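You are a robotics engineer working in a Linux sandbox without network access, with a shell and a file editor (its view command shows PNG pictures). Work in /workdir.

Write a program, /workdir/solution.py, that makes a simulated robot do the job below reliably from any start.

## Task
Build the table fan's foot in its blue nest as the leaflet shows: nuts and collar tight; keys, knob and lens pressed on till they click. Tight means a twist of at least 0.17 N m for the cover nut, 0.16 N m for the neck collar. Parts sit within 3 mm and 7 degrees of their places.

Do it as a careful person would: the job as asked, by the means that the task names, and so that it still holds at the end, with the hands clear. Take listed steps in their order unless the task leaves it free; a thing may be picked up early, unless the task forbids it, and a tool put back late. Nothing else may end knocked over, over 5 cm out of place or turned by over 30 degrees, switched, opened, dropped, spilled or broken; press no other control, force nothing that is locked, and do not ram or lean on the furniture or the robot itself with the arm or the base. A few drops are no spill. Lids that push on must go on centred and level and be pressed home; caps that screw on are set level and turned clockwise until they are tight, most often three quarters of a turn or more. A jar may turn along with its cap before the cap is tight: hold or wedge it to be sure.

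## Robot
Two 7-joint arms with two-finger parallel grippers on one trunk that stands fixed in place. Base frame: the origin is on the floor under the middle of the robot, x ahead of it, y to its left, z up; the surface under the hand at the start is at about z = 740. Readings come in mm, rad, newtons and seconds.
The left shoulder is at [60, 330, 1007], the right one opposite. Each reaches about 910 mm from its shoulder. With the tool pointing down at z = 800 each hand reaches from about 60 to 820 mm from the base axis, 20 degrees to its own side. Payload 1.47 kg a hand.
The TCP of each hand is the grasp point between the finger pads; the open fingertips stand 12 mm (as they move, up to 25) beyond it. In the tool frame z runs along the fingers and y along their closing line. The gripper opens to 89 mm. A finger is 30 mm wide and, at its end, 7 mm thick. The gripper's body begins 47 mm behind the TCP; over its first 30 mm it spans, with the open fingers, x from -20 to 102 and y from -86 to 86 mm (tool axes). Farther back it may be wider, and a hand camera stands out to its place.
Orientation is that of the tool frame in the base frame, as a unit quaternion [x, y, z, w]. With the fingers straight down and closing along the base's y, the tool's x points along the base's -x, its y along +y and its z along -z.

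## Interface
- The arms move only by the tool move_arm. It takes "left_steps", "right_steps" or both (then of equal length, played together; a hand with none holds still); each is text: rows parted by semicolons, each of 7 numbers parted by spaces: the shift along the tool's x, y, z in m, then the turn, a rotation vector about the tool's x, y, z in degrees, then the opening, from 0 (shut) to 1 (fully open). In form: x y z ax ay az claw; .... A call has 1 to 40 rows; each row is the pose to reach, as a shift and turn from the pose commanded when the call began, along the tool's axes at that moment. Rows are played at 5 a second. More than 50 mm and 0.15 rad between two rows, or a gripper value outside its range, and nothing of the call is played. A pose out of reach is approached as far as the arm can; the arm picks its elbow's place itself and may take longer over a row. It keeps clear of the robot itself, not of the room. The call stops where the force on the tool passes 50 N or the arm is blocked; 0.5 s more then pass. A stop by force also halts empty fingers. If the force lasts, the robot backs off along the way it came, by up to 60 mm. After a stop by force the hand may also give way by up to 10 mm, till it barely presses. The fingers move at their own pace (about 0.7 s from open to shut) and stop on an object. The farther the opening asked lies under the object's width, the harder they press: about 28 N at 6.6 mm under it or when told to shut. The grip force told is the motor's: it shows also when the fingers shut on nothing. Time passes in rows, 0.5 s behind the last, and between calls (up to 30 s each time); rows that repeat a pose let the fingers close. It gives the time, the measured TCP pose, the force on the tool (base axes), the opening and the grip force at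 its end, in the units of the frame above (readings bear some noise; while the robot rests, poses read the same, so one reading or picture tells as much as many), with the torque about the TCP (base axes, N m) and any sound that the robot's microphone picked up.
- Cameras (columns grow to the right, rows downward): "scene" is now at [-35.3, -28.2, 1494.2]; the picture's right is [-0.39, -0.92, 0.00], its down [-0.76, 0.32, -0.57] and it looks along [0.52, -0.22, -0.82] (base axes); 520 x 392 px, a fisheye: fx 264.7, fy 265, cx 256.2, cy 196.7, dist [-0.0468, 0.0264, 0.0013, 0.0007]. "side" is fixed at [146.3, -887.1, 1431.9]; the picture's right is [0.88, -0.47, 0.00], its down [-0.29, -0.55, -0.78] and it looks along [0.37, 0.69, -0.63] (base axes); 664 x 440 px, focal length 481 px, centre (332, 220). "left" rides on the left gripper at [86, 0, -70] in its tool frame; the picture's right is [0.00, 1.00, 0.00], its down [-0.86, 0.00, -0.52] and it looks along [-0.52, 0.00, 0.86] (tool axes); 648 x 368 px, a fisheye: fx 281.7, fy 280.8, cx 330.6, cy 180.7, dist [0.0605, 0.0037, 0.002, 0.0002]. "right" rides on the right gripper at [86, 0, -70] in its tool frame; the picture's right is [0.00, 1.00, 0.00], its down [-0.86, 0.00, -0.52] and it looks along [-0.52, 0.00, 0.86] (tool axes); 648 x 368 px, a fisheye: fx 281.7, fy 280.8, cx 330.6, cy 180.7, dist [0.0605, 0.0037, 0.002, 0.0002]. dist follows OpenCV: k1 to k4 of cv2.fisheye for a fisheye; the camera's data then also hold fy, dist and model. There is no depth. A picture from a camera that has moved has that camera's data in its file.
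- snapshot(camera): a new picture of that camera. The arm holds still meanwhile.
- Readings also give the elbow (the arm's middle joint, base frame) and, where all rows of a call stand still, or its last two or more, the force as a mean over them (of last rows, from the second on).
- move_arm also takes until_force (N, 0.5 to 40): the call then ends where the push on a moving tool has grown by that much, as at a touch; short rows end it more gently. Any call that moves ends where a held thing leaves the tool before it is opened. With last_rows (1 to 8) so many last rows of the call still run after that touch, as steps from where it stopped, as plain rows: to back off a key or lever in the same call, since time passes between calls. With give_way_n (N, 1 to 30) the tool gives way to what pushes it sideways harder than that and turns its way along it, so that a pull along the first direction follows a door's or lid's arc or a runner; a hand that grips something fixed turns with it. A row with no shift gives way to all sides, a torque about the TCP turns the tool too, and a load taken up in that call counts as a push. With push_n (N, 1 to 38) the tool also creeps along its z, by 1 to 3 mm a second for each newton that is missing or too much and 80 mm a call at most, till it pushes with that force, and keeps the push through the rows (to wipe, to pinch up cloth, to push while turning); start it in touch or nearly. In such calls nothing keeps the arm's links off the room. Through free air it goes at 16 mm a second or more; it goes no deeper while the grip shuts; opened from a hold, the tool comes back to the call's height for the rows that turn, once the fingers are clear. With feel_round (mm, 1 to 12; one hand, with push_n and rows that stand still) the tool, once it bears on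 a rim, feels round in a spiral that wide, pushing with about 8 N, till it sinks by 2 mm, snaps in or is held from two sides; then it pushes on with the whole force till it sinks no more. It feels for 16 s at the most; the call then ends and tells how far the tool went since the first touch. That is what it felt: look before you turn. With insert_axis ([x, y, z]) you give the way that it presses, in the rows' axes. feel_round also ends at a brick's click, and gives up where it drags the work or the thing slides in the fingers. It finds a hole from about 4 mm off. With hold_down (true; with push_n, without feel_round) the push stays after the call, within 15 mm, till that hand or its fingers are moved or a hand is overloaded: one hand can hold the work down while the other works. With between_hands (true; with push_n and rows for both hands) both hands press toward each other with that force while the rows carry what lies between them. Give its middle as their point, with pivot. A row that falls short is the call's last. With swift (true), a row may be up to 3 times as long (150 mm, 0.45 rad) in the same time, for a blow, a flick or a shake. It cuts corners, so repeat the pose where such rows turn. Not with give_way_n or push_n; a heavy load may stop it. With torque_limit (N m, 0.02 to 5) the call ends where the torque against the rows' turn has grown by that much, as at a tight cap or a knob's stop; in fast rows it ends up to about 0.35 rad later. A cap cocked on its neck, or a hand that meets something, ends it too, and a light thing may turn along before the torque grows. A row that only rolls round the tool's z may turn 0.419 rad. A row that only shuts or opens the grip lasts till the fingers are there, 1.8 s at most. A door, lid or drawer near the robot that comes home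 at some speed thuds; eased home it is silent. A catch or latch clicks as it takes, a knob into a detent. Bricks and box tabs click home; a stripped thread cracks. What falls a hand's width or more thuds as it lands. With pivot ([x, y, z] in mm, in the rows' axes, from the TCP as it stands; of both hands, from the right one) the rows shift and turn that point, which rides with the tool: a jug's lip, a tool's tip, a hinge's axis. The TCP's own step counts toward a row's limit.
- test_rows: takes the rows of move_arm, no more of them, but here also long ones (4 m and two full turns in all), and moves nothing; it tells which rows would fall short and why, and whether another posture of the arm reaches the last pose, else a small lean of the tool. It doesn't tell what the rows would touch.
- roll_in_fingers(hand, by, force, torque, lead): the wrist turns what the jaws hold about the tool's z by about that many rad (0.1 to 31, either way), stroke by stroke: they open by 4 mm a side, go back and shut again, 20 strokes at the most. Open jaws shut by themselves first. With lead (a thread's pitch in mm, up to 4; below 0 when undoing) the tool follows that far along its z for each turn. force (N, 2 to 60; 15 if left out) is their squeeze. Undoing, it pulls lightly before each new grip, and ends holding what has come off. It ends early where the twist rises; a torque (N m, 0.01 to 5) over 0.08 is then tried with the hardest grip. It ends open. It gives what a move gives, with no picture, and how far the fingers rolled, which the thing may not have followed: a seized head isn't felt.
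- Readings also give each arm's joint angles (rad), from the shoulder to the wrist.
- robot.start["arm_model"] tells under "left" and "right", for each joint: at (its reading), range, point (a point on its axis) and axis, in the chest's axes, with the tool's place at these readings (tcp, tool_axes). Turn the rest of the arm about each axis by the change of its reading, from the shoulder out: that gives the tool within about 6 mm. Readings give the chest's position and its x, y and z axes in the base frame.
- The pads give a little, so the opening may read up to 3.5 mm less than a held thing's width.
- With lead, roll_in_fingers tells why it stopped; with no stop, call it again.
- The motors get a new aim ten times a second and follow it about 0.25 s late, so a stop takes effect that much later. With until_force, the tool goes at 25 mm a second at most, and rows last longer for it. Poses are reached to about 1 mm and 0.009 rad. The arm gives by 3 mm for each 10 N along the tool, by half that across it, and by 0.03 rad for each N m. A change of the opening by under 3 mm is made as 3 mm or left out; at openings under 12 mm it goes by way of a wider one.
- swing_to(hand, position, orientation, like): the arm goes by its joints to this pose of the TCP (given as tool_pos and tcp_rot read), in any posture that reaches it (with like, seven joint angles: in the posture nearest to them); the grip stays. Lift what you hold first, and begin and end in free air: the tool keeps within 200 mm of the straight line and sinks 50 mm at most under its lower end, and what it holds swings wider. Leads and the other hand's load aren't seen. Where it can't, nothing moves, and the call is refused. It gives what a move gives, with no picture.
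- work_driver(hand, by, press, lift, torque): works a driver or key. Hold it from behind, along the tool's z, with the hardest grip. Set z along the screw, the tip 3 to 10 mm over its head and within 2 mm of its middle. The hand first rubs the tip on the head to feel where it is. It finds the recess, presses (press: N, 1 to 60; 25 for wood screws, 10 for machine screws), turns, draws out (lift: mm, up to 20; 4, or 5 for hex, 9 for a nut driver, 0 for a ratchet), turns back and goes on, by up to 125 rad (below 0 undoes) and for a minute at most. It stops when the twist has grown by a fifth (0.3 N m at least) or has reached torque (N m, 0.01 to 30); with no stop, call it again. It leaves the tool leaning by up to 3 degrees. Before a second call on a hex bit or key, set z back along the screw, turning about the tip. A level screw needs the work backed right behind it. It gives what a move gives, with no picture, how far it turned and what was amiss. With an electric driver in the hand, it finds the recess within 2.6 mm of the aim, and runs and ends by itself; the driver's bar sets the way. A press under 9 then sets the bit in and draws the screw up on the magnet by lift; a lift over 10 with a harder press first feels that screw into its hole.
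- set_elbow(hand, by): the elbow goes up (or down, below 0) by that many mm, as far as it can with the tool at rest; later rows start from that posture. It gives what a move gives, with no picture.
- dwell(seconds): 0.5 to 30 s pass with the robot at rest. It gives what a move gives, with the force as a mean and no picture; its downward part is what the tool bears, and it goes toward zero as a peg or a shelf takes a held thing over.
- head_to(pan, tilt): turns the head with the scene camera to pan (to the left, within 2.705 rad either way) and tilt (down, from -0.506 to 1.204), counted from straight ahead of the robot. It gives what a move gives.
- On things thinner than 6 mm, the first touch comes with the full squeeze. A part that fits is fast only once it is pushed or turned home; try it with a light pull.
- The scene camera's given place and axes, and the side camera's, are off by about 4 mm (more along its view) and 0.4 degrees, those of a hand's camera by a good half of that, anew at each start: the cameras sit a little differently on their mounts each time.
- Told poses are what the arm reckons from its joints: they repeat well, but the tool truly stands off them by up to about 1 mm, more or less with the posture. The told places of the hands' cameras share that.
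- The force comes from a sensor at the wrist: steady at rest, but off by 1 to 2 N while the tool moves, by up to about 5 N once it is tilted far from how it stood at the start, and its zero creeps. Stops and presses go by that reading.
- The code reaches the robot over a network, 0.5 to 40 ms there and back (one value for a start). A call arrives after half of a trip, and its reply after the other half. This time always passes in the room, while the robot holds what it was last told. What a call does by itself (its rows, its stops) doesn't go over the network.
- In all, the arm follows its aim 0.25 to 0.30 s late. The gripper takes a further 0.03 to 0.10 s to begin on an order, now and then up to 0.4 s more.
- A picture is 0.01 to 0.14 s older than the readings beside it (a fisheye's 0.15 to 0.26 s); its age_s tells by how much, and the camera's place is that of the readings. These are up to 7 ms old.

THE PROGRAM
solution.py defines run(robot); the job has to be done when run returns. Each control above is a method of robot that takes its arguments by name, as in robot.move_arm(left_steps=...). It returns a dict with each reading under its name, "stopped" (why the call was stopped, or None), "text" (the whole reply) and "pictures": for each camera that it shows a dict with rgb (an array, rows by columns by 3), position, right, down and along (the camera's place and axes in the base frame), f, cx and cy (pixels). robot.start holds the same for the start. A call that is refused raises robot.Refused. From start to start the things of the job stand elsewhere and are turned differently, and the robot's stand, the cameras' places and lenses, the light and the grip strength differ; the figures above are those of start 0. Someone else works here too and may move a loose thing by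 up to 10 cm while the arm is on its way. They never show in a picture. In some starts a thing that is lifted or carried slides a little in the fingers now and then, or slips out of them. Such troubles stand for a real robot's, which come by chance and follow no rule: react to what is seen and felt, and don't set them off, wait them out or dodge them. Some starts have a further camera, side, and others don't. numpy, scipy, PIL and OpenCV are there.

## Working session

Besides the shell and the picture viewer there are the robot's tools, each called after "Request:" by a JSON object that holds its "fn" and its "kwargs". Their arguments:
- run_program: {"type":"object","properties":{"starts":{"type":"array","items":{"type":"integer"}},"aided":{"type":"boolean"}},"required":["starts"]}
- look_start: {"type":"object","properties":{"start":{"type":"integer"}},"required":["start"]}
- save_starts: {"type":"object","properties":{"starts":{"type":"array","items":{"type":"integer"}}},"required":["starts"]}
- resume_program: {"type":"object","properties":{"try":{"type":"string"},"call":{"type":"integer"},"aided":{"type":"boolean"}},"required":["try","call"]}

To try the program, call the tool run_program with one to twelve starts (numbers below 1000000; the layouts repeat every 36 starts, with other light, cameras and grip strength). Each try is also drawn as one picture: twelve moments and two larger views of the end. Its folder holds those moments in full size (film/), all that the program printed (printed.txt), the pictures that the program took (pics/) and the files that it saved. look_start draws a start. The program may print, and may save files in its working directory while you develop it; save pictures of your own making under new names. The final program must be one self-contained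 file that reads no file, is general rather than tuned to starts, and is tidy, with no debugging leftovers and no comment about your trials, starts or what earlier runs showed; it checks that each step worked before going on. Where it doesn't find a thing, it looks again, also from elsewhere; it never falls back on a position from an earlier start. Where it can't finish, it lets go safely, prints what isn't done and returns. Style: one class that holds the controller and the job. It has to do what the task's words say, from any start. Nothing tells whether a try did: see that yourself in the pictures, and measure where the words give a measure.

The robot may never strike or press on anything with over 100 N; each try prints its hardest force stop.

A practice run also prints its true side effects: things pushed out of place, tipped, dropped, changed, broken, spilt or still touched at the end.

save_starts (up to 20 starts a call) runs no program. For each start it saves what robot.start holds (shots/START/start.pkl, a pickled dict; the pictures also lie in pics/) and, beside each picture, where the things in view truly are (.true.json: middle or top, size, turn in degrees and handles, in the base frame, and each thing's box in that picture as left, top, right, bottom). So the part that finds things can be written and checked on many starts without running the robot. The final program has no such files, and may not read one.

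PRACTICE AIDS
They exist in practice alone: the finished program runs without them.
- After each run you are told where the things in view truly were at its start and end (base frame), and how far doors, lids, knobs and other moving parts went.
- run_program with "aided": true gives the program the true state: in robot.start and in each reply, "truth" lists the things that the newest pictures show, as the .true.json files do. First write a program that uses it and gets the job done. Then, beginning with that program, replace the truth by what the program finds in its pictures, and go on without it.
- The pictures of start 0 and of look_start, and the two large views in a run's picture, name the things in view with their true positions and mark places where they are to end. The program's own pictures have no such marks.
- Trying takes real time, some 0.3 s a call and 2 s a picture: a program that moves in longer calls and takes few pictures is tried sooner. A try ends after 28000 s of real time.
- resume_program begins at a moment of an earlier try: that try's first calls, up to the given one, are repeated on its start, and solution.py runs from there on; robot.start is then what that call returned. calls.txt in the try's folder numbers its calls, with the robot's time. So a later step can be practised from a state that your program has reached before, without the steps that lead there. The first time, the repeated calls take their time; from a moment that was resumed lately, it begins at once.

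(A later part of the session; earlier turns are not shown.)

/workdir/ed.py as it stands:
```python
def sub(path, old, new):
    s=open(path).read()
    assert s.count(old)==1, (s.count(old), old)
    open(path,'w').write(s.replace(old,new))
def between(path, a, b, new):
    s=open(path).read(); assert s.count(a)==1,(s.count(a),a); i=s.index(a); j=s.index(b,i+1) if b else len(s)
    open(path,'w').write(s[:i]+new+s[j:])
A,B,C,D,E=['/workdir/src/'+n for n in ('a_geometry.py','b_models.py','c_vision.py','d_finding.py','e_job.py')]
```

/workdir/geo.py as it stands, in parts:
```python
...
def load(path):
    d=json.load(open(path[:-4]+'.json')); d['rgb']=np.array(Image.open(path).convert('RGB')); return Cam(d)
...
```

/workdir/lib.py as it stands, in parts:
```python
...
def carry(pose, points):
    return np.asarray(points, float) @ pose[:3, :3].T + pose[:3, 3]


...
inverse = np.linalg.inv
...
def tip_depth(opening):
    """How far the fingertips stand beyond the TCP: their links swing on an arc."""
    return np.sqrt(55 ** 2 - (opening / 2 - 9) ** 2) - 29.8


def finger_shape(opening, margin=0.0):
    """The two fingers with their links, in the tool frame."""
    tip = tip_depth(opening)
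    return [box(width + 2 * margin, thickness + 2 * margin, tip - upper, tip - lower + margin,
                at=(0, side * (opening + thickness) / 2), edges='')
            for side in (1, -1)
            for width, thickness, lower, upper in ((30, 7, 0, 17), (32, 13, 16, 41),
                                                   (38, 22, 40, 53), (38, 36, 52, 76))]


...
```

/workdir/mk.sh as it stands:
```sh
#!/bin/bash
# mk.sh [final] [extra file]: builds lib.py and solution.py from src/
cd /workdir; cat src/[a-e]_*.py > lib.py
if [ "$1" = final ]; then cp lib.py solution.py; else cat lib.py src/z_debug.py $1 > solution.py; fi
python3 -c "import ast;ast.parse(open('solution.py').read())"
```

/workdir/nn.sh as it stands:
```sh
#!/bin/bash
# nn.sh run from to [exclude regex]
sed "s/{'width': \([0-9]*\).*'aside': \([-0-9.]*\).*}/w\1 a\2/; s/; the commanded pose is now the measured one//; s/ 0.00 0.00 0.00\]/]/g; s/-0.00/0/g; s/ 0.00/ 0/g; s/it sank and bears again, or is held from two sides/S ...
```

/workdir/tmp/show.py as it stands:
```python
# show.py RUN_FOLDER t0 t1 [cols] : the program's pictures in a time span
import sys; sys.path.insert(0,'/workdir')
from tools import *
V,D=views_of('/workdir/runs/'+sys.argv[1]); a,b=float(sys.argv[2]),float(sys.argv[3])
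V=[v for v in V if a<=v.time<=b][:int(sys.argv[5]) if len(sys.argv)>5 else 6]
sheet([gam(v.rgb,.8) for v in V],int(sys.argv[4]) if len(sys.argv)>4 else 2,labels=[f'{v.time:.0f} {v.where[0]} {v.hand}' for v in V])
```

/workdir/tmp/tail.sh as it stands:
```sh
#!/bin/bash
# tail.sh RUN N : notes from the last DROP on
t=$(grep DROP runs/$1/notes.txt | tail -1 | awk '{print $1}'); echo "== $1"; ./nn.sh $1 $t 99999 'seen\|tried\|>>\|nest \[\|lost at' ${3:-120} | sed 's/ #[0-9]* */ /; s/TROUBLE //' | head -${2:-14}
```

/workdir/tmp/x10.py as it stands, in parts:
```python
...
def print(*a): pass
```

Request:
{"fn": "run_program", "kwargs": {"starts": [14,23,34,35,33,24,26,28,29,30,31,32]}}

```text
start 14: the program ran to its end; ended at 2827 s after 1380 calls; force stops 0; side effects: none; picture: runs/034_start14/film.png
truly, at the start (base frame, mm): iron weight middle [771.0, 216.0, 750.0], turned -134.0 degrees; iron weight middle [780.0, 464.0, 750.0], turned 89.0 degrees; run capacitor middle [433.0, 457.0, 756.0], turned -163.0 degrees; terminal block middle [567.0, 464.0, 749.0], turned 100.0 degrees; speed switch middle [542.0, 354.0, 764.0], turned -86.0 degrees; clockwork timer middle [752.0, 323.0, 766.0], turned -142.0 degrees; pilot lamp middle [827.0, 484.0, 763.0], turned -68.0 degrees; top cover middle [642.0, -238.0, 770.0], turned -103.0 degrees; trim ring middle [489.0, -123.0, 744.0], turned 80.0 degrees; neck tube middle [782.0, -3.0, 775.0], turned 133.0 degrees; cover nut middle [455.0, 244.0, 746.0], turned -150.0 degrees; cover nut middle [636.0, 325.0, 746.0], turned -141.0 degrees; piano key middle [690.0, 219.0, 747.0], turned 91.0 degrees; piano key middle [578.0, -62.0, 747.0], turned 176.0 degrees; piano key middle [715.0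, 29.0, 747.0], turned 157.0 degrees; piano key middle [436.0, 166.0, 747.0], turned -4.0 degrees
truly, at the end (base frame, mm): iron weight middle [621.0, 32.0, 766.0], turned -143.0 degrees; iron weight middle [622.0, 168.0, 766.0], turned 58.0 degrees; run capacitor middle [623.0, 100.0, 772.0], turned 90.0 degrees; terminal block middle [579.0, 152.0, 765.0], turned 89.0 degrees; speed switch middle [543.0, 134.0, 780.0], turned -90.0 degrees; clockwork timer middle [548.0, 38.0, 782.0], turned 180.0 degrees; pilot lamp middle [581.0, 92.0, 779.0], turned -97.0 degrees; top cover middle [586.0, 100.0, 786.0], turned -90.0 degrees; trim ring middle [549.0, 38.0, 798.0], turned 90.0 degrees; neck tube middle [623.0, 100.0, 829.0], turned 132.0 degrees; cover nut middle [621.0, 32.0, 800.0], turned 174.0 degrees; cover nut middle [621.0, 168.0, 800.0], turned -176.0 degrees; piano key middle [543.0, 167.0, 803.0], turned 89.0 degrees; piano key middle [543.0, 145.0, 803.0], turned -91.0 degrees; piano key middle [543.0, 123.0, 803.0], turned 89.0 degrees; piano key middle [543.0, 101.0, 803.0], turned -90.0 degrees
built 19 real 3018 cpu 402

start 23: the program ran to its end; ended at 1964 s after 1032 calls; force stops 0; side effects: none; picture: runs/034_start23/film.png
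truly, at the start (base frame, mm): iron weight middle [716.0, 220.0, 750.0], turned -8.0 degrees; iron weight middle [791.0, 298.0, 750.0], turned 12.0 degrees; run capacitor middle [567.0, 255.0, 756.0], turned -6.0 degrees; terminal block middle [512.0, 400.0, 749.0], turned 57.0 degrees; speed switch middle [733.0, 389.0, 764.0], turned 88.0 degrees; clockwork timer middle [605.0, 306.0, 766.0], turned -89.0 degrees; pilot lamp middle [579.0, 462.0, 763.0], turned 81.0 degrees; top cover middle [746.0, -189.0, 770.0], turned -90.0 degrees; trim ring middle [536.0, -88.0, 744.0], turned -104.0 degrees; neck tube middle [448.0, -176.0, 775.0], turned 23.0 degrees; cover nut middle [475.0, 464.0, 746.0], turned 141.0 degrees; cover nut middle [483.0, 544.0, 746.0], turned -105.0 degrees; piano key middle [419.0, 267.0, 747.0], turned 134.0 degrees; piano key middle [726.0, 28.0, 747.0], turned 145.0 degrees; piano key middle [481.0, 335.0, 747.0], turned 145.0 degrees; piano key middle [709.0, 305.0, 747.0], turned 60.0 degrees
truly, at the end (base frame, mm): iron weight middle [621.0, 168.0, 766.0], turned -18.0 degrees; iron weight middle [621.0, 32.0, 766.0], turned -9.0 degrees; run capacitor middle [623.0, 100.0, 772.0], turned 90.0 degrees; terminal block middle [579.0, 152.0, 765.0], turned 90.0 degrees; speed switch middle [543.0, 134.0, 780.0], turned -90.0 degrees; clockwork timer middle [549.0, 39.0, 782.0], turned -90.0 degrees; pilot lamp middle [581.0, 92.0, 779.0], turned 53.0 degrees; top cover middle [584.0, 100.0, 786.0], turned -90.0 degrees; trim ring middle [548.0, 38.0, 798.0], turned -93.0 degrees; neck tube middle [622.0, 100.0, 829.0], turned 55.0 degrees; cover nut middle [621.0, 168.0, 800.0], turned 77.0 degrees; cover nut middle [621.0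, 32.0, 800.0], turned -104.0 degrees; piano key middle [543.0, 167.0, 803.0], turned 90.0 degrees; piano key middle [543.0, 145.0, 803.0], turned 90.0 degrees; piano key middle [543.0, 123.0, 803.0], turned 90.0 degrees; piano key middle [543.0, 101.0, 803.0], turned -90.0 degrees
built 19 real 2299 cpu 82

start 34: the program ran to its end; ended at 3063 s after 1496 calls; force stops 0; side effects: none; picture: runs/034_start34/film.png
truly, at the start (base frame, mm): iron weight middle [531.0, 309.0, 750.0], turned 38.0 degrees; iron weight middle [427.0, 240.0, 750.0], turned -27.0 degrees; run capacitor middle [715.0, 530.0, 756.0], turned 164.0 degrees; terminal block middle [427.0, 131.0, 749.0], turned 137.0 degrees; speed switch middle [740.0, 167.0, 764.0], turned -180.0 degrees; clockwork timer middle [776.0, 423.0, 766.0], turned -34.0 degrees; pilot lamp middle [666.0, 355.0, 763.0], turned 147.0 degrees; top cover middle [671.0, -268.0, 770.0], turned -22.0 degrees; trim ring middle [499.0, -202.0, 744.0], turned -27.0 degrees; neck tube middle [476.0, 68.0, 775.0], turned -7.0 degrees; cover nut middle [523.0, 442.0, 746.0], turned 145.0 degrees; cover nut middle [693.0, 300.0, 746.0], turned -141.0 degrees; piano key middle [517.0, 250.0, 747.0], turned -87.0 degrees; piano key middle [404.0, 53.0, 747.0], turned -85.0 degrees; piano key middle [513.0, -92.0, 747.0], turned 101.0 degrees; piano key middle [728.0, 95.0, 747.0], turned 157.0 degrees
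truly, at the end (base frame, mm): iron weight middle [622.0, 168.0, 766.0], turned 20.0 degrees; iron weight middle [620.0, 32.0, 766.0], turned -47.0 degrees; run capacitor middle [623.0, 100.0, 772.0], turned 90.0 degrees; terminal block middle [579.0, 152.0, 765.0], turned 90.0 degrees; speed switch middle [543.0, 134.0, 780.0], turned -90.0 degrees; clockwork timer middle [549.0, 38.0, 782.0], turned 0.0 degrees; pilot lamp middle [581.0, 92.0, 779.0], turned 127.0 degrees; top cover middle [585.0, 100.0, 786.0], turned -90.0 degrees; trim ring middle [548.0, 38.0, 798.0], turned -6.0 degrees; neck tube middle [198.0, 93.0, 58.0], turned -39.0 degrees; cover nut middle [621.0, 32.0, 800.0], turned 79.0 degrees; cover nut middle [621.0, 168.0, 800.0], turned -176.0 degrees; piano key middle [543.0, 167.0, 803.0], turned -90.0 degrees; piano key middle [543.0, 145.0, 803.0], turned -90.0 degrees; piano key middle [543.0, 123.0, 803.0], turned 90.0 degrees; piano key middle [543.0, 101.0, 803.0], turned -90.0 degrees
cut short
built 17 real 3215 cpu 521

start 35: the program ran to its end; ended at 2370 s after 1196 calls; force stops 0; side effects: none; picture: runs/034_start35/film.png
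truly, at the start (base frame, mm): iron weight middle [788.0, 189.0, 750.0], turned -56.0 degrees; iron weight middle [771.0, 319.0, 750.0], turned 29.0 degrees; run capacitor middle [503.0, -98.0, 756.0], turned -158.0 degrees; terminal block middle [652.0, 241.0, 749.0], turned 34.0 degrees; speed switch middle [809.0, -93.0, 764.0], turned -25.0 degrees; clockwork timer middle [731.0, 447.0, 766.0], turned 28.0 degrees; pilot lamp middle [728.0, 106.0, 763.0], turned 169.0 degrees; top cover middle [762.0, -365.0, 770.0], turned 126.0 degrees; trim ring middle [567.0, -362.0, 744.0], turned -73.0 degrees; neck tube middle [585.0, -187.0, 775.0], turned 71.0 degrees; cover nut middle [830.0, 8.0, 746.0], turned -55.0 degrees; cover nut middle [645.0, 176.0, 746.0], turned 160.0 degrees; piano key middle [733.0, -155.0, 747.0], turned 106.0 degrees; piano key middle [495.0, 275.0, 747.0], turned 28.0 degrees; piano key middle [579.0, 240.0, 747.0], turned 19.0 degrees; piano key middle [525.0, 339.0, 747.0], turned -56.0 degrees
truly, at the end (base frame, mm): iron weight middle [670.0, -68.0, 766.0], turned 63.0 degrees; iron weight middle [671.0, 68.0, 766.0], turned 9.0 degrees; run capacitor middle [673.0, 0.0, 772.0], turned -91.0 degrees; terminal block middle [629.0, 52.0, 765.0], turned 90.0 degrees; speed switch middle [592.0, 34.0, 780.0], turned -90.0 degrees; clockwork timer middle [598.0, -62.0, 782.0], turned 90.0 degrees; pilot lamp middle [631.0, -8.0, 779.0], turned 149.0 degrees; top cover middle [635.0, 1.0, 786.0], turned -90.0 degrees; trim ring middle [598.0, -62.0, 798.0], turned 153.0 degrees; neck tube middle [673.0, 0.0, 829.0], turned 81.0 degrees; cover nut middle [671.0, -68.0, 800.0], turned -110.0 degrees; cover nut middle [671.0, 68.0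, 800.0], turned 135.0 degrees; piano key middle [593.0, 67.0, 803.0], turned -90.0 degrees; piano key middle [592.0, 45.0, 803.0], turned -90.0 degrees; piano key middle [592.0, 23.0, 803.0], turned -90.0 degrees; piano key middle [592.0, 1.0, 803.0], turned -90.0 degrees
built 19 real 2560 cpu 165

start 33: the program ran to its end; ended at 2664 s after 1352 calls; force stops 0; side effects: none; picture: runs/034_start33/film.png
truly, at the start (base frame, mm): iron weight middle [856.0, 176.0, 750.0], turned 24.0 degrees; iron weight middle [814.0, 281.0, 750.0], turned -48.0 degrees; run capacitor middle [555.0, 319.0, 756.0], turned -95.0 degrees; terminal block middle [727.0, 97.0, 749.0], turned 143.0 degrees; speed switch middle [533.0, 147.0, 764.0], turned 153.0 degrees; clockwork timer middle [701.0, 201.0, 766.0], turned -75.0 degrees; pilot lamp middle [504.0, 216.0, 763.0], turned 51.0 degrees; top cover middle [680.0, -390.0, 770.0], turned -99.0 degrees; trim ring middle [451.0, -367.0, 744.0], turned -122.0 degrees; neck tube middle [539.0, -374.0, 775.0], turned 58.0 degrees; cover nut middle [642.0, 407.0, 746.0], turned -21.0 degrees; cover nut middle [483.0, 284.0, 746.0], turned 147.0 degrees; piano key middle [496.0, -308.0, 747.0], turned -109.0 degrees; piano key middle [452.0, 152.0, 747.0], turned 72.0 degrees; piano key middle [827.0, -134.0, 747.0], turned 54.0 degrees; piano key middle [765.0, -85.0, 747.0], turned 5.0 degrees
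truly, at the end (base frame, mm): iron weight middle [670.0, -118.0, 766.0], turned 5.0 degrees; iron weight middle [672.0, 18.0, 766.0], turned 105.0 degrees; run capacitor middle [673.0, -51.0, 772.0], turned -91.0 degrees; terminal block middle [629.0, 2.0, 765.0], turned 90.0 degrees; speed switch middle [593.0, -16.0, 780.0], turned -90.0 degrees; clockwork timer middle [598.0, -112.0, 782.0], turned -90.0 degrees; pilot lamp middle [631.0, -59.0, 779.0], turned 30.0 degrees; top cover middle [635.0, -51.0, 786.0], turned -90.0 degrees; trim ring middle [599.0, -113.0, 798.0], turned 130.0 degrees; neck tube middle [674.0, -50.0, 829.0], turned 87.0 degrees; cover nut middle [671.0, 18.0, 800.0], turned -76.0 degrees; cover nut middle [671.0, -118.0, 800.0], turned 89.0 degrees; piano key middle [593.0, 17.0, 803.0], turned -91.0 degrees; piano key middle [593.0, -5.0, 803.0], turned -91.0 degrees; piano key middle [593.0, -27.0, 803.0], turned -91.0 degrees; piano key middle [593.0, -49.0, 803.0], turned 89.0 degrees
built 19 real 2813 cpu 173

start 24: the program ran to its end; ended at 1634 s after 854 calls; force stops 0; side effects: none; picture: runs/034_start24/film.png
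truly, at the start (base frame, mm): iron weight middle [669.0, 262.0, 750.0], turned 138.0 degrees; iron weight middle [670.0, 120.0, 750.0], turned -176.0 degrees; run capacitor middle [562.0, 513.0, 756.0], turned -168.0 degrees; terminal block middle [608.0, 325.0, 749.0], turned 80.0 degrees; speed switch middle [431.0, 369.0, 764.0], turned 81.0 degrees; clockwork timer middle [527.0, 279.0, 766.0], turned -176.0 degrees; pilot lamp middle [714.0, 418.0, 763.0], turned 172.0 degrees; top cover middle [631.0, -211.0, 770.0], turned -86.0 degrees; trim ring middle [394.0, -325.0, 744.0], turned -131.0 degrees; neck tube middle [515.0, -228.0, 775.0], turned -65.0 degrees; cover nut middle [461.0, 265.0, 746.0], turned 85.0 degrees; cover nut middle [412.0, 54.0, 746.0], turned -132.0 degrees; piano key middle [655.0, -16.0, 747.0], turned 58.0 degrees; piano key middle [380.0, 127.0, 747.0], turned 117.0 degrees; piano key middle [669.0, 39.0, 747.0], turned -165.0 degrees; piano key middle [506.0, 418.0, 747.0], turned -126.0 degrees
truly, at the end (base frame, mm): iron weight middle [572.0, -17.0, 766.0], turned 117.0 degrees; iron weight middle [572.0, 119.0, 766.0], turned -176.0 degrees; run capacitor middle [573.0, 50.0, 772.0], turned 90.0 degrees; terminal block middle [529.0, 102.0, 765.0], turned 90.0 degrees; speed switch middle [493.0, 84.0, 780.0], turned -90.0 degrees; clockwork timer middle [499.0, -12.0, 782.0], turned -180.0 degrees; pilot lamp middle [531.0, 42.0, 779.0], turned 145.0 degrees; top cover middle [557.0, 37.0, 805.0], turned -93.0 degrees; trim ring middle [394.0, -325.0, 744.0], turned -131.0 degrees; neck tube middle [515.0, -228.0, 775.0], turned -65.0 degrees; cover nut middle [461.0, 265.0, 746.0], turned 85.0 degrees; cover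 nut middle [412.0, 54.0, 746.0], turned -132.0 degrees; piano key middle [655.0, -16.0, 747.0], turned 59.0 degrees; piano key middle [380.0, 127.0, 747.0], turned 117.0 degrees; piano key middle [669.0, 39.0, 747.0], turned -165.0 degrees; piano key middle [506.0, 418.0, 747.0], turned -126.0 degrees
cut short
built 7 real 1639 cpu 438

start 26: the program ran to its end; ended at 2386 s after 1287 calls; force stops 0; side effects: none; picture: runs/034_start26/film.png
truly, at the start (base frame, mm): iron weight middle [738.0, 29.0, 750.0], turned 80.0 degrees; iron weight middle [671.0, 184.0, 750.0], turned 55.0 degrees; run capacitor middle [487.0, 312.0, 756.0], turned 102.0 degrees; terminal block middle [638.0, 117.0, 749.0], turned -32.0 degrees; speed switch middle [534.0, 228.0, 764.0], turned -159.0 degrees; clockwork timer middle [503.0, 136.0, 766.0], turned 174.0 degrees; pilot lamp middle [761.0, 353.0, 763.0], turned 23.0 degrees; top cover middle [637.0, -393.0, 770.0], turned 1.0 degrees; trim ring middle [407.0, -479.0, 744.0], turned 60.0 degrees; neck tube middle [498.0, -391.0, 775.0], turned -170.0 degrees; cover nut middle [701.0, 88.0, 746.0], turned 79.0 degrees; cover nut middle [760.0, 253.0, 746.0], turned 51.0 degrees; piano key middle [386.0, -253.0, 747.0], turned -63.0 degrees; piano key middle [360.0, -107.0, 747.0], turned 6.0 degrees; piano key middle [665.0, -19.0, 747.0], turned 86.0 degrees; piano key middle [677.0, -86.0, 747.0], turned -61.0 degrees
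truly, at the end (base frame, mm): iron weight middle [570.0, -118.0, 766.0], turned 61.0 degrees; iron weight middle [571.0, 18.0, 766.0], turned 45.0 degrees; run capacitor middle [573.0, -50.0, 772.0], turned 90.0 degrees; terminal block middle [528.0, 2.0, 765.0], turned -90.0 degrees; speed switch middle [492.0, -16.0, 780.0], turned -90.0 degrees; clockwork timer middle [498.0, -112.0, 782.0], turned 90.0 degrees; pilot lamp middle [531.0, -58.0, 779.0], turned -20.0 degrees; top cover middle [535.0, -50.0, 786.0], turned -90.0 degrees; trim ring middle [499.0, -112.0, 798.0], turned 110.0 degrees; neck tube middle [573.0, -50.0, 829.0], turned -129.0 degrees; cover nut middle [571.0, 18.0, 800.0], turned 53.0 degrees; cover nut middle [571.0, -118.0, 800.0], turned 11.0 degrees; piano key middle [492.0, 17.0, 803.0], turned -89.0 degrees; piano key middle [492.0, -5.0, 803.0], turned -91.0 degrees; piano key middle [492.0, -27.0, 803.0], turned -90.0 degrees; piano key middle [492.0, -49.0, 803.0], turned -90.0 degrees
built 19 real 2542 cpu 90

start 28: the program ran to its end; ended at 2344 s after 1171 calls; force stops 0; side effects: none; picture: runs/034_start28/film.png
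truly, at the start (base frame, mm): iron weight middle [742.0, -131.0, 750.0], turned 176.0 degrees; iron weight middle [676.0, 117.0, 750.0], turned 114.0 degrees; run capacitor middle [563.0, 133.0, 756.0], turned 134.0 degrees; terminal block middle [432.0, 189.0, 749.0], turned -59.0 degrees; speed switch middle [773.0, 154.0, 764.0], turned 70.0 degrees; clockwork timer middle [693.0, 367.0, 766.0], turned 35.0 degrees; pilot lamp middle [711.0, 203.0, 763.0], turned -145.0 degrees; top cover middle [725.0, -358.0, 770.0], turned -92.0 degrees; trim ring middle [467.0, -434.0, 744.0], turned 40.0 degrees; neck tube middle [484.0, -302.0, 775.0], turned 179.0 degrees; cover nut middle [609.0, 394.0, 746.0], turned -103.0 degrees; cover nut middle [452.0, 262.0, 746.0], turned 94.0 degrees; piano key middle [574.0, -213.0, 747.0], turned 105.0 degrees; piano key middle [515.0, -219.0, 747.0], turned 125.0 degrees; piano key middle [575.0, -402.0, 747.0], turned -170.0 degrees; piano key middle [498.0, 135.0, 747.0], turned -29.0 degrees
truly, at the end (base frame, mm): iron weight middle [621.0, -118.0, 766.0], turned 175.0 degrees; iron weight middle [621.0, 18.0, 766.0], turned 110.0 degrees; run capacitor middle [622.0, -50.0, 772.0], turned 90.0 degrees; terminal block middle [579.0, 2.0, 765.0], turned -90.0 degrees; speed switch middle [543.0, -17.0, 780.0], turned -90.0 degrees; clockwork timer middle [548.0, -113.0, 782.0], turned 0.0 degrees; pilot lamp middle [581.0, -58.0, 779.0], turned 179.0 degrees; top cover middle [585.0, -50.0, 786.0], turned -90.0 degrees; trim ring middle [548.0, -112.0, 798.0], turned 7.0 degrees; neck tube middle [623.0, -50.0, 829.0], turned -152.0 degrees; cover nut middle [621.0, -118.0, 800.0], turned -155.0 degrees; cover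 nut middle [621.0, 18.0, 800.0], turned 66.0 degrees; piano key middle [543.0, 16.0, 803.0], turned -90.0 degrees; piano key middle [543.0, -6.0, 803.0], turned 90.0 degrees; piano key middle [543.0, -28.0, 803.0], turned -90.0 degrees; piano key middle [542.0, -50.0, 803.0], turned -90.0 degrees
built 19 real 2621 cpu 170

start 29: the program ran to its end; ended at 2837 s after 1414 calls; force stops 0; side effects: none; picture: runs/034_start29/film.png
truly, at the start (base frame, mm): iron weight middle [692.0, 319.0, 750.0], turned -13.0 degrees; iron weight middle [675.0, 113.0, 750.0], turned 75.0 degrees; run capacitor middle [496.0, 502.0, 756.0], turned -162.0 degrees; terminal block middle [398.0, 446.0, 749.0], turned -15.0 degrees; speed switch middle [378.0, 358.0, 764.0], turned -94.0 degrees; clockwork timer middle [425.0, 261.0, 766.0], turned 84.0 degrees; pilot lamp middle [531.0, 350.0, 763.0], turned 107.0 degrees; top cover middle [685.0, -270.0, 770.0], turned -114.0 degrees; trim ring middle [721.0, -48.0, 744.0], turned 175.0 degrees; neck tube middle [482.0, -159.0, 775.0], turned 26.0 degrees; cover nut middle [638.0, 481.0, 746.0], turned 55.0 degrees; cover nut middle [665.0, 171.0, 746.0], turned 86.0 degrees; piano key middle [483.0, 398.0, 747.0], turned -143.0 degrees; piano key middle [710.0, 214.0, 747.0], turned -89.0 degrees; piano key middle [420.0, -75.0, 747.0], turned 48.0 degrees; piano key middle [483.0, 313.0, 747.0], turned -33.0 degrees
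truly, at the end (base frame, mm): iron weight middle [572.0, 168.0, 766.0], turned -32.0 degrees; iron weight middle [572.0, 32.0, 766.0], turned 74.0 degrees; run capacitor middle [573.0, 100.0, 772.0], turned 89.0 degrees; terminal block middle [529.0, 152.0, 765.0], turned -90.0 degrees; speed switch middle [493.0, 134.0, 780.0], turned -90.0 degrees; clockwork timer middle [499.0, 38.0, 782.0], turned 90.0 degrees; pilot lamp middle [531.0, 92.0, 779.0], turned 72.0 degrees; top cover middle [535.0, 101.0, 786.0], turned -91.0 degrees; trim ring middle [499.0, 39.0, 798.0], turned -166.0 degrees; neck tube middle [573.0, 101.0, 829.0], turned 47.0 degrees; cover nut middle [571.0, 168.0, 800.0], turned 11.0 degrees; cover nut middle [571.0, 32.0, 800.0], turned 57.0 degrees; piano key middle [493.0, 167.0, 803.0], turned 90.0 degrees; piano key middle [493.0, 145.0, 803.0], turned 90.0 degrees; piano key middle [493.0, 123.0, 803.0], turned 90.0 degrees; piano key middle [493.0, 101.0, 803.0], turned 89.0 degrees
built 19 real 2873 cpu 275

start 30: the program ran to its end; ended at 2173 s after 1094 calls; force stops 0; side effects: none; picture: runs/034_start30/film.png
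truly, at the start (base frame, mm): iron weight middle [567.0, 274.0, 750.0], turned 82.0 degrees; iron weight middle [628.0, 401.0, 750.0], turned 63.0 degrees; run capacitor middle [878.0, 204.0, 756.0], turned 83.0 degrees; terminal block middle [709.0, -13.0, 749.0], turned 102.0 degrees; speed switch middle [792.0, 215.0, 764.0], turned -100.0 degrees; clockwork timer middle [730.0, 158.0, 766.0], turned 111.0 degrees; pilot lamp middle [747.0, 270.0, 763.0], turned 172.0 degrees; top cover middle [673.0, -377.0, 770.0], turned -170.0 degrees; trim ring middle [478.0, -308.0, 744.0], turned 169.0 degrees; neck tube middle [554.0, -245.0, 775.0], turned -136.0 degrees; cover nut middle [451.0, 267.0, 746.0], turned 130.0 degrees; cover nut middle [575.0, 148.0, 746.0], turned 77.0 degrees; piano key middle [434.0, -97.0, 747.0], turned 79.0 degrees; piano key middle [784.0, -53.0, 747.0], turned -27.0 degrees; piano key middle [704.0, -154.0, 747.0], turned -157.0 degrees; piano key middle [460.0, 73.0, 747.0], turned -156.0 degrees
truly, at the end (base frame, mm): iron weight middle [621.0, -117.0, 766.0], turned 55.0 degrees; run capacitor middle [623.0, -50.0, 772.0], turned 90.0 degrees; terminal block middle [579.0, 2.0, 765.0], turned 90.0 degrees; speed switch middle [542.0, -16.0, 780.0], turned -90.0 degrees; clockwork timer middle [548.0, -112.0, 782.0], turned 0.0 degrees; pilot lamp middle [580.0, -58.0, 779.0], turned 120.0 degrees; top cover middle [585.0, -49.0, 786.0], turned -90.0 degrees; trim ring middle [549.0, -111.0, 798.0], turned -91.0 degrees; neck tube middle [623.0, -50.0, 829.0], turned -116.0 degrees; cover nut middle [621.0, 18.0, 800.0], turned 95.0 degrees; cover nut middle [621.0, -118.0, 800.0], turned 56.0 degrees; piano key middle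 [543.0, 17.0, 803.0], turned 90.0 degrees; piano key middle [542.0, -5.0, 803.0], turned -90.0 degrees; piano key middle [542.0, -27.0, 803.0], turned 90.0 degrees; piano key middle [542.0, -49.0, 803.0], turned -90.0 degrees; timer knob middle [548.0, -112.0, 808.0], turned 150.0 degrees
built 19 real 2337 cpu 101

start 31: the program ran to its end; ended at 2298 s after 1162 calls; force stops 0; side effects: none; picture: runs/034_start31/film.png
truly, at the start (base frame, mm): iron weight middle [527.0, 270.0, 750.0], turned 36.0 degrees; iron weight middle [880.0, 292.0, 750.0], turned -147.0 degrees; run capacitor middle [719.0, 382.0, 756.0], turned -86.0 degrees; terminal block middle [746.0, 52.0, 749.0], turned -74.0 degrees; speed switch middle [689.0, 269.0, 764.0], turned -123.0 degrees; clockwork timer middle [489.0, 348.0, 766.0], turned 15.0 degrees; pilot lamp middle [724.0, 437.0, 763.0], turned -74.0 degrees; top cover middle [684.0, -212.0, 770.0], turned -21.0 degrees; trim ring middle [718.0, -63.0, 744.0], turned 127.0 degrees; neck tube middle [530.0, -121.0, 775.0], turned 169.0 degrees; cover nut middle [459.0, -26.0, 746.0], turned 163.0 degrees; cover nut middle [788.0, 212.0, 746.0], turned -178.0 degrees; piano key middle [427.0, 53.0, 747.0], turned 20.0 degrees; piano key middle [523.0, -176.0, 747.0], turned -109.0 degrees; piano key middle [466.0, -83.0, 747.0], turned 152.0 degrees; piano key middle [567.0, 347.0, 747.0], turned 61.0 degrees
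truly, at the end (base frame, mm): iron weight middle [621.0, 118.0, 766.0], turned 26.0 degrees; iron weight middle [621.0, -18.0, 766.0], turned -167.0 degrees; run capacitor middle [624.0, 50.0, 772.0], turned -90.0 degrees; terminal block middle [579.0, 102.0, 765.0], turned -90.0 degrees; speed switch middle [543.0, 84.0, 780.0], turned -90.0 degrees; clockwork timer middle [549.0, -12.0, 782.0], turned 0.0 degrees; pilot lamp middle [581.0, 42.0, 779.0], turned -116.0 degrees; top cover middle [585.0, 50.0, 786.0], turned -90.0 degrees; trim ring middle [550.0, -12.0, 798.0], turned 136.0 degrees; neck tube middle [623.0, 50.0, 829.0], turned 179.0 degrees; cover nut middle [621.0, 118.0, 800.0], turned -94.0 degrees; cover nut middle [621.0, -18.0, 800.0], turned 151.0 degrees; piano key middle [543.0, 117.0, 803.0], turned -90.0 degrees; piano key middle [543.0, 95.0, 803.0], turned -89.0 degrees; piano key middle [543.0, 73.0, 803.0], turned -91.0 degrees; piano key middle [543.0, 51.0, 803.0], turned -90.0 degrees
built 19 real 2553 cpu 129

start 32: the program ran to its end; ended at 2582 s after 1244 calls; force stops 0; side effects: none; picture: runs/034_start32/film.png
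truly, at the start (base frame, mm): iron weight middle [562.0, 212.0, 750.0], turned -159.0 degrees; iron weight middle [695.0, 163.0, 750.0], turned -158.0 degrees; run capacitor middle [629.0, 313.0, 756.0], turned -172.0 degrees; terminal block middle [740.0, 252.0, 749.0], turned 107.0 degrees; speed switch middle [398.0, 138.0, 764.0], turned -92.0 degrees; clockwork timer middle [406.0, 384.0, 766.0], turned 131.0 degrees; pilot lamp middle [441.0, 264.0, 763.0], turned -53.0 degrees; top cover middle [647.0, -403.0, 770.0], turned 61.0 degrees; trim ring middle [405.0, -383.0, 744.0], turned -82.0 degrees; neck tube middle [399.0, -277.0, 775.0], turned 79.0 degrees; cover nut middle [529.0, 301.0, 746.0], turned 47.0 degrees; cover nut middle [706.0, -15.0, 746.0], turned 20.0 degrees; piano key middle [710.0, 53.0, 747.0], turned 113.0 degrees; piano key middle [447.0, 198.0, 747.0], turned 62.0 degrees; piano key middle [408.0, -74.0, 747.0], turned -15.0 degrees; piano key middle [372.0, 229.0, 747.0], turned -155.0 degrees
truly, at the end (base frame, mm): iron weight middle [570.0, 68.0, 766.0], turned -168.0 degrees; iron weight middle [570.0, -68.0, 766.0], turned 162.0 degrees; run capacitor middle [573.0, 0.0, 772.0], turned 90.0 degrees; terminal block middle [529.0, 52.0, 765.0], turned -90.0 degrees; speed switch middle [492.0, 34.0, 780.0], turned -90.0 degrees; clockwork timer middle [498.0, -63.0, 782.0], turned 90.0 degrees; pilot lamp middle [531.0, -9.0, 779.0], turned -85.0 degrees; top cover middle [535.0, 0.0, 786.0], turned -90.0 degrees; trim ring middle [499.0, -63.0, 798.0], turned -32.0 degrees; neck tube middle [573.0, 0.0, 829.0], turned 99.0 degrees; cover nut middle [571.0, 68.0, 800.0], turned 2.0 degrees; cover nut middle [571.0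, -68.0, 800.0], turned -8.0 degrees; piano key middle [493.0, 67.0, 803.0], turned -90.0 degrees; piano key middle [492.0, 45.0, 803.0], turned 91.0 degrees; piano key middle [492.0, 23.0, 803.0], turned 90.0 degrees; piano key middle [492.0, 1.0, 803.0], turned 90.0 degrees
built 19 real 2762 cpu 298
```

```bash
cd /workdir; grep -c DROP runs/034*/notes.txt | sed 's/runs.034_//; s/.notes.txt//' | tr '\n' ' '; echo; grep -h TROUBLE runs/034*/notes.txt | sed 's/.*TROUBLE //' | sed 's/\(red\|white\|yellow\|blue\) key/key/' | grep -v slipped | sort | uniq -c | sort -rn; sed -i "s/'seen\\\\|tried\\\\|>>\\\\|nest \\\\\[\\\\|lost at'/'seen\\\\|tried\\\\|>>\\\\|  nest \\\\|lost at'/" tmp/tail.sh; tmp/tail.sh 034_start24 30 140; tmp/tail.sh 034_start34 5
```

```text
start14:6 start23:2 start24:3 start26:4 start28:6 start29:9 start30:5 start31:3 start32:7 start33:8 start34:2 start35:8 
     14 no cover was found within reach
      5 the tube was not gripped well
      5 the key has slid in the fingers
      4 the fingers met something on the way to the key
      3 the fingers met something on the way to the cover
      2 the tube is not where it was
      2 the terminal block was not gripped well
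      2 no tube was found within reach
      1 the timer has slid in the fingers
      1 the thread of the nut did not catch
      1 the terminal block has slid in the fingers
      1 the switch has slid in the fingers
      1 the nut is not between the fingers
      1 the key is not where it was
      1 the key is not between the fingers
      1 the capacitor has slid in the fingers
== 034_start24
 584.1 DROP cover 0.95 [14.51 3.97 90.6]
 587.0 the cover slipped out
 596.6 examined 0 [612.1 16.37 747.1 0 0 -18.00] [-0.11 -0.30 -0.95] 0.70 0 44.21
 640.4 examined 0 [483.7 -20.85 719.5 0 0 0] [-0.61 -0.23 -0.76] 0.96 0 47.50
 792.3 no cover was found within reach
 870.0 no cover was found within reach
 929.8 examined 0 [537.9 16.49 727.8 0 0 -44.0] [-0.70 -0.71 -0.06] 0.85 0 62.30
1037.5 no cover was found within reach
1117.9 no cover was found within reach
1136.8 examined 0 [496.7 39.5 782.2 0 0 -88.0] [-0.81 -0.03 -0.59] 0.99 0 46.43
1239.7 no cover was found within reach
1357.4 no cover was found within reach
1434.1 no cover was found within reach
1509.0 no cover was found within reach
1623.7 no cover was found within reach
== 034_start34
1781.5 DROP tube 0.35 [21.83 -58.2 89.7]
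1784.5 the tube slipped out
1903.2 examined 0 [825.8 33.4 775.2 0 0 0] [0.01 -1.00 0] 0.65 0 78.40
1936.6 examined -2 [829.6 105.8 740.1] [0.00 0 1.00] 0.27 0.30 0
1972.8 examined 0 [808.7 111.6 773.4 0 0 -70.0] [-0.34 0.90 0.25] 0.52 0 40.12
```

```bash
cd /workdir && tmp/tail.sh 034_start34 44 130 | tail -39; grep -h "did not catch" -B12 runs/034*/notes.txt | grep -v "stops so\|seen" | cut -c1-150; for f in runs/034*; do grep -h -B8 "met something on the way to the .* key" $f/notes.txt | grep "key" | cut -c1-130 | sed "s|^|${f:14} |"; done
```

```text
1972.8 examined 0 [808.7 111.6 773.4 0 0 -70.0] [-0.34 0.90 0.25] 0.52 0 40.12
1972.8 tube left w a-6 26 False [808.7 111.6 773.4 0 0 -70.0] 0.15
2010.2 astride [-1.33 0.80 0 0 0 -0.66] 0.11 [-0.77 0.82 0.56 0 0 -0.26] 0.08
2018.7 the tube was not gripped well
2041.0 examined -2 [829.7 91.1 739.8] [0.00 0 1.00] 0.24 0.28 0
2041.0 tube left w25 a-6 26 False [829.7 91.1 739.8] 4.62
2065.9 the tube is not where it was
2190.1 examined -1 [831.6 -82.7 740.1 0 0 90.0] [0.00 1.00 0] 0.20 0.32 0
2228.5 examined 0 [827.9 31.4 774.4 0 0 -86.0] [0.06 -1.00 -0.06] 0.68 0 82.16
2262.3 examined -2 [830.2 105.3 740.1] [0.00 0 1.00] 0.26 0.30 0
2262.3 tube left w25 a-6 26 False [830.2 105.3 740.1] 4.42
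2291.1 tube left w25 a-6 14 False [769.4 43.7 739.8] 5.83
2296.1 tube right w25 a 0 False [666.6 -62.0 739.8] 8.09
2307.7 tube right w25 a 0 False [645.0 -86.5 740.1] 8.11
2310.2 the tube is not where it was
2430.3 examined 0 [837.0 -15.79 774.1 0 0 -88.0] [-0.65 -0.02 -0.76] 0.78 0 107.04
2463.9 examined 0 [816.8 35.6 781.9 0 0 -88.0] [0.02 -1.00 -0.01] 0.67 0 68.90
2496.9 examined -1 [828.5 35.7 740.1 0 0 -89.7] [0.01 -1.00 0] 0.24 0.29 0
2496.9 tube left w a 38 False [828.5 35.7 740.1 0 0 -89.7] -8.53
2536.8 astride [-2.02 -0.94 0 0 0 0.38] 0.37 [0.24 -1.04 -1.71 0 0 0.44] 0.21
2544.6 the tube was not gripped well
2562.6 examined -1 [828.8 17.31 739.8 0 0 -88.9] [0.02 -1.00 0] 0.36 0.43 0
2562.6 tube left w a 50 False [828.8 17.31 739.8 0 0 -88.9] -8.02
2599.7 astride [-0.86 -0.28 0 0 0 -0.32] 0.37 [-0.43 -0.19 -0.83 0 0 -0.31] 0.25
2603.6 the tube was not gripped well
2653.9 examined 0 [846.9 -93.0 756.5 0 0 0] [0.00 -1.00 0.03] 0.54 0 40.39
2690.6 examined 0 [846.0 -84.4 775.3 0 0 -2.00] [0.72 -0.02 0.69] 0.44 0 40.41
2690.6 tube right w a-6 50 False [846.0 -84.4 775.3 0 0 -2.00] -0.59
2740.9 astride [0.31 -0.06 0 0 0 0.41] 0.20 [0.25 -0.31 -0.43 0 0 -0.51] 0.21
2745.6 the tube was not gripped well
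2761.7 examined -1 [833.8 -62.5 740.1 0 0 90.4] [-0.01 1.00 0] 0.40 0.45 0
2761.7 tube right w a 50 False [833.8 -62.5 740.1 0 0 90.4] -9.77
2806.6 astride [-0.44 -0.36 0 0 0 -0.46] 0.32 [0.08 -0.03 -0.40 0 0 0.47] 0.36
2812.1 the tube was not gripped well
2828.4 examined 0 [830.7 31.2 770.1 0 0 -84.0] [-0.11 0.99 0.09] 0.66 0 66.30
2861.9 examined -2 [828.8 103.2 740.1] [0.00 0 1.00] 0.24 0.27 0
2896.4 examined 0 [848.7 98.2 754.5 0 0 -18.00] [0.57 -0.20 0.80] 0.44 0 49.09
2896.4 no tube was found within reach
3037.4 no tube was found within reach
['stopped', 'text', 'time_s', 'chest position', 'chest axes', 'head pan, tilt', 'fingers rolled', 'strokes', 'pictures']
 966.0 #571   rolled 824.70 fingers rolled: 20.071 / strokes: 7
1038.9 #572   rolled 821.80 fingers rolled: 15.76 / strokes: 8 / stopped: the twist at the wrist rose to the torque asked for
1049.8 #573   rolled 821.80 fingers rolled: 0.017 / strokes: 2 / stopped: the twist at the wrist rose to the torque asked for
1055.4 #577 nut left {'width': 23, 'aside': 0} 0 True [760.9 252.9 740.0 0.00 0.00 0.00] 11.00
1069.2 #584   astride [0.19 -1.17 0.00 0.00 0.00 0.00] 0.73 [-0.13 -0.83 -0.31 0.00 0.00 0.00] 0.60
1072.4 #587   gripped 22.00 [-0.98 -0.46 0.00 0.00 0.00 0.00] 0.69 [-1.39 -0.46 0.18 0.09 0.24 0.00]
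1081.1 #594   slide -0.25 22.00
1081.1 #594   nest [0.14 -0.47 0.10 0.07 0.03 0.10] 0.89
1085.5 #597   lowered [-0.11 0.20 -6.78 -0.11 0.04 0.07] [-0.55 -0.19 -0.30]
1091.1 #599   pulled 3.90 [-0.00 0.00 -0.10]
1091.1 #599 TROUBLE the thread of the nut did not catch
29 1779.4 #867 blue key right {'width': np.float64(23.5), 'aside': np.int64(-15)} 55 False [514.3 -219.8 739.1 -0.00 -0.00 -158.1] 21
29 1834.2 #897 blue key right {'width': 24, 'aside': 5} 0 True [515.1 -220.2 739.1 0.00 0.00 22.35] 3.26
29 1851.2 #904 TROUBLE the fingers met something on the way to the blue key
29 1889.3 #937 blue key right {'width': 24, 'aside': 5} 0 True [515.6 -220.2 739.1 0.00 0.00 22.16] 4.63
29 1902.1 #942 TROUBLE the fingers met something on the way to the blue key
29 1938.4 #975 blue key right {'width': 24, 'aside': 5} 0 True [515.6 -220.2 739.1 0.00 0.00 23.08] 4.30
29 1951.6 #980 TROUBLE the fingers met something on the way to the blue key
29 1989.6 #1013 blue key right {'width': 24, 'aside': 5} 0 True [515.6 -220.3 739.1 0.00 0.00 22.57] 5.59
29 2002.8 #1018 TROUBLE the fingers met something on the way to the blue key
```

```bash
cd /workdir && ./nn.sh 034_start29 1700 2110 'seen\|tried\|stops so\|  nest ' 140 | cut -c1-130; python3 tmp/show.py 034_start29 1835 1905 3 6
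```

```text
1712.4 #835   examined -1 [435.9 -59.9 740.0 0 0 36.9] [0.00 0 -1.00] 0.52 0.65 0
1712.4 #835 blue key right w a 55 False [435.9 -59.9 740.0 0 0 36.9] 21.12
1741.0 #844   astride [1.18 0.01 0 0 0 0.41] 0.67 [0.96 -0.06 -0.40 0 0 0.24] 0.69
1747.7 #850   gripped 24.10 [-0.01 0.46 0 0 0 0.10] 0.66 [0.55 0.46 -0.06 0.28 -0.01 0.10]
1761.5 #857   set down [515.0 -219.9 746.0 -0.13 0.26 -158.4]
1779.4 #867   examined -3 [514.3 -219.8 739.1 0 0 -158.1] [-0.93 -0.37 0] 0.67 0.70 0
1779.4 #867 blue key right w a 55 False [514.3 -219.8 739.1 0 0 -158.1] 21.12
1794.6 #874   astride [-0.60 0.49 0 0 0 -0.22] 0.61 [-0.92 0.57 -1.31 0 0 -0.16] 0.65
1799.1 #878   gripped 24.10 [0.29 -0.33 0 0 0 -0.40] 0.70 [0.50 -0.33 -0.40 0.03 -0.12 -0.40]
1812.6 #885   set down [514.0 -220.2 746.4 -0.19 -0.63 -157.8]
1834.2 #897   examined -4 [515.1 -220.2 739.1 0 0 22.35] [0.00 0 1.00] 0.67 0.76 0
1834.2 #897 blue key right w24 a5 0 True [515.1 -220.2 739.1 0 0 22.35] 3.26
1851.2 #904 TROUBLE the fingers met something on the way to the blue key
1889.3 #937 blue key right w24 a5 0 True [515.6 -220.2 739.1 0 0 22.16] 4.63
1902.1 #942 TROUBLE the fingers met something on the way to the blue key
1938.4 #975 blue key right w24 a5 0 True [515.6 -220.2 739.1 0 0 23.08] 4.30
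1951.6 #980 TROUBLE the fingers met something on the way to the blue key
1989.6 #1013 blue key right w24 a5 0 True [515.6 -220.3 739.1 0 0 22.57] 5.59
2002.8 #1018 TROUBLE the fingers met something on the way to the blue key
2040.8 #1051 blue key right w24 a-5 0 True [515.5 -220.2 739.1 0 0 22.77] 4.75
2055.4 #1058   astride [-1.30 0.77 0 0 0 0.30] 0.42 [-0.10 0.08 -0.15 0 0 0.31] 0.58
2059.6 #1062   gripped 24.10 [0.22 0 0 0 0 0.29] 0.31 [0.47 0 -0.25 0 0 0.29]
2068.6 #1068   slide 0.25 24.10
2068.6 #1068   stems [1.82 -1.18 0 0 0 0.50] 0.77
2076.2 #1073   lowered [-0.53 -0.07 -1.66 0.24 -0.08 0.27] [-1.01 -0.49 -0.60]
2077.8 #1074     >> heard: snap
2077.8 #1074   press 8.00 826.40 [-0.22 0.46 -7.40] True
2087.4 #1082 trim ring right w43 a-11.4 14 False [719.5 -48.3 739.1] 4.82
2102.3 #1089   astride [0.06 -0.07 0] 0.69 [-0.02 -0.04 -0.17] 0.75
2104.3 #1091   gripped 42.90 [0 -0.23 0] 0.64 [-0.20 -0.23 -0.54 -0.32 0.06 0]
```

View /workdir/tmp/a.png

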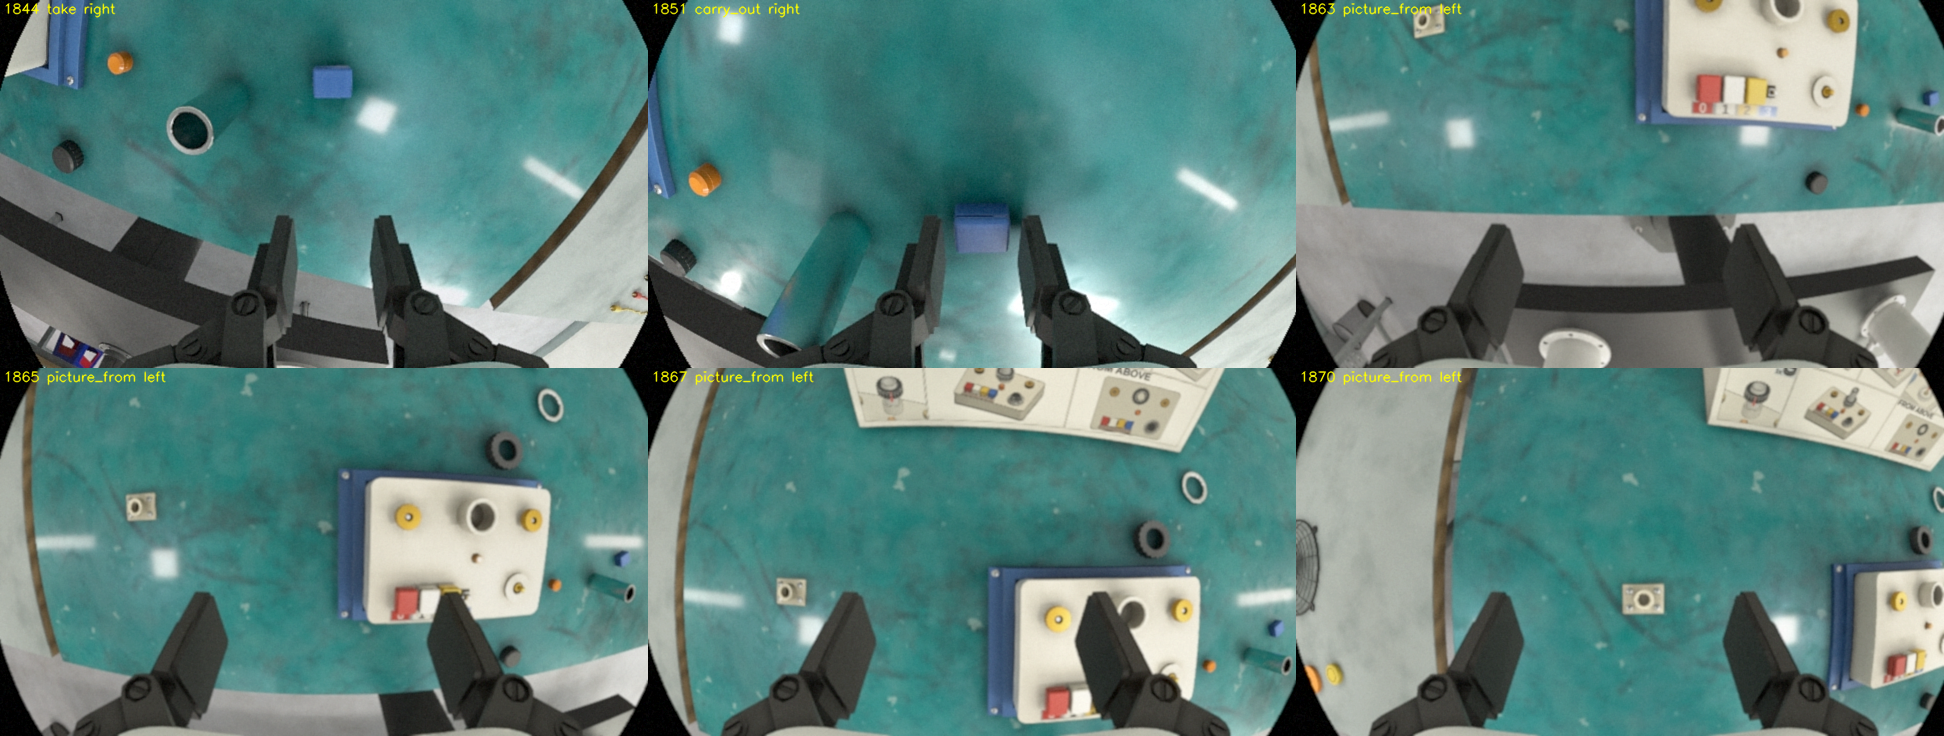

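```bash
cd /workdir && python3 - <<'E'
from tools import *; from lib import *
np.set_printoptions(suppress=True,precision=1)
D=pickle.load(open('runs/034_start29/log.pkl','rb'))
for m in D['log']:
    if m['where'][0]=='carry_out' and 1840<m['time']<2010:
        tube=[p for n,p in m['loose'] if n=='tube'][0]
        c=carry(inverse(m['tool'])@tube,[0,0,70]); print(m['time'],c,m['opening'],'beyond opening',abs(c[1])-12.5-m['opening']/2,'above tip',tip_depth(m['opening'])-c[2])
E
```

```text
1851.2 [ -3.5 -69.1 -38.2] 34.3 beyond opening 39.426463186889116 above tip 62.80030443707987
1902.1 [ -4.6 -69.7 -37.5] 34.6 beyond opening 39.8787731047192 above tip 62.07128488462742
1951.6 [ -4.3 -69.9 -37.9] 34.6 beyond opening 40.11567786053905 above tip 62.43510167043715
2002.8 [ -3.6 -69.  -37.6] 29.0 beyond opening 42.01270082386671 above tip 62.50015897907532
```

```bash
cd /workdir && python3 - <<'E'
from ed import *
sub(B,"(38, 36, 52, 76)","(38, 43, 52, 76)")
E
./mk.sh; python3 tmp/show.py 034_start24 588 597 3 3; ./nn.sh 034_start24 380 590 'seen\|tried\|stops so\|  nest ' 140 | cut -c1-130 | grep -A30 cover | head -30
```

```text
 554.3 #370 cover right w34 a0 0 True [631.0 -210.4 739.5 0 0 -86.2] 10.05
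 576.5 #381   astride [-0.07 -0.12 0 0 0 0.18] 0.78 [0.10 0.07 0.31 0 0 -0.01] 0.88
 579.5 #384   gripped 33.90 [-0.02 -0.73 0 0 0 0.28] 0.73 [-0.25 -0.73 -0.12 -0.17 -0.16 0.28]
 584.1 #387 DROP cover 0.95 [14.51 3.97 90.6]
 587.0 #389   lost at [530.4 30.1 830.0 0 0 -85.9]
 587.0 #389 TROUBLE the cover slipped out
```

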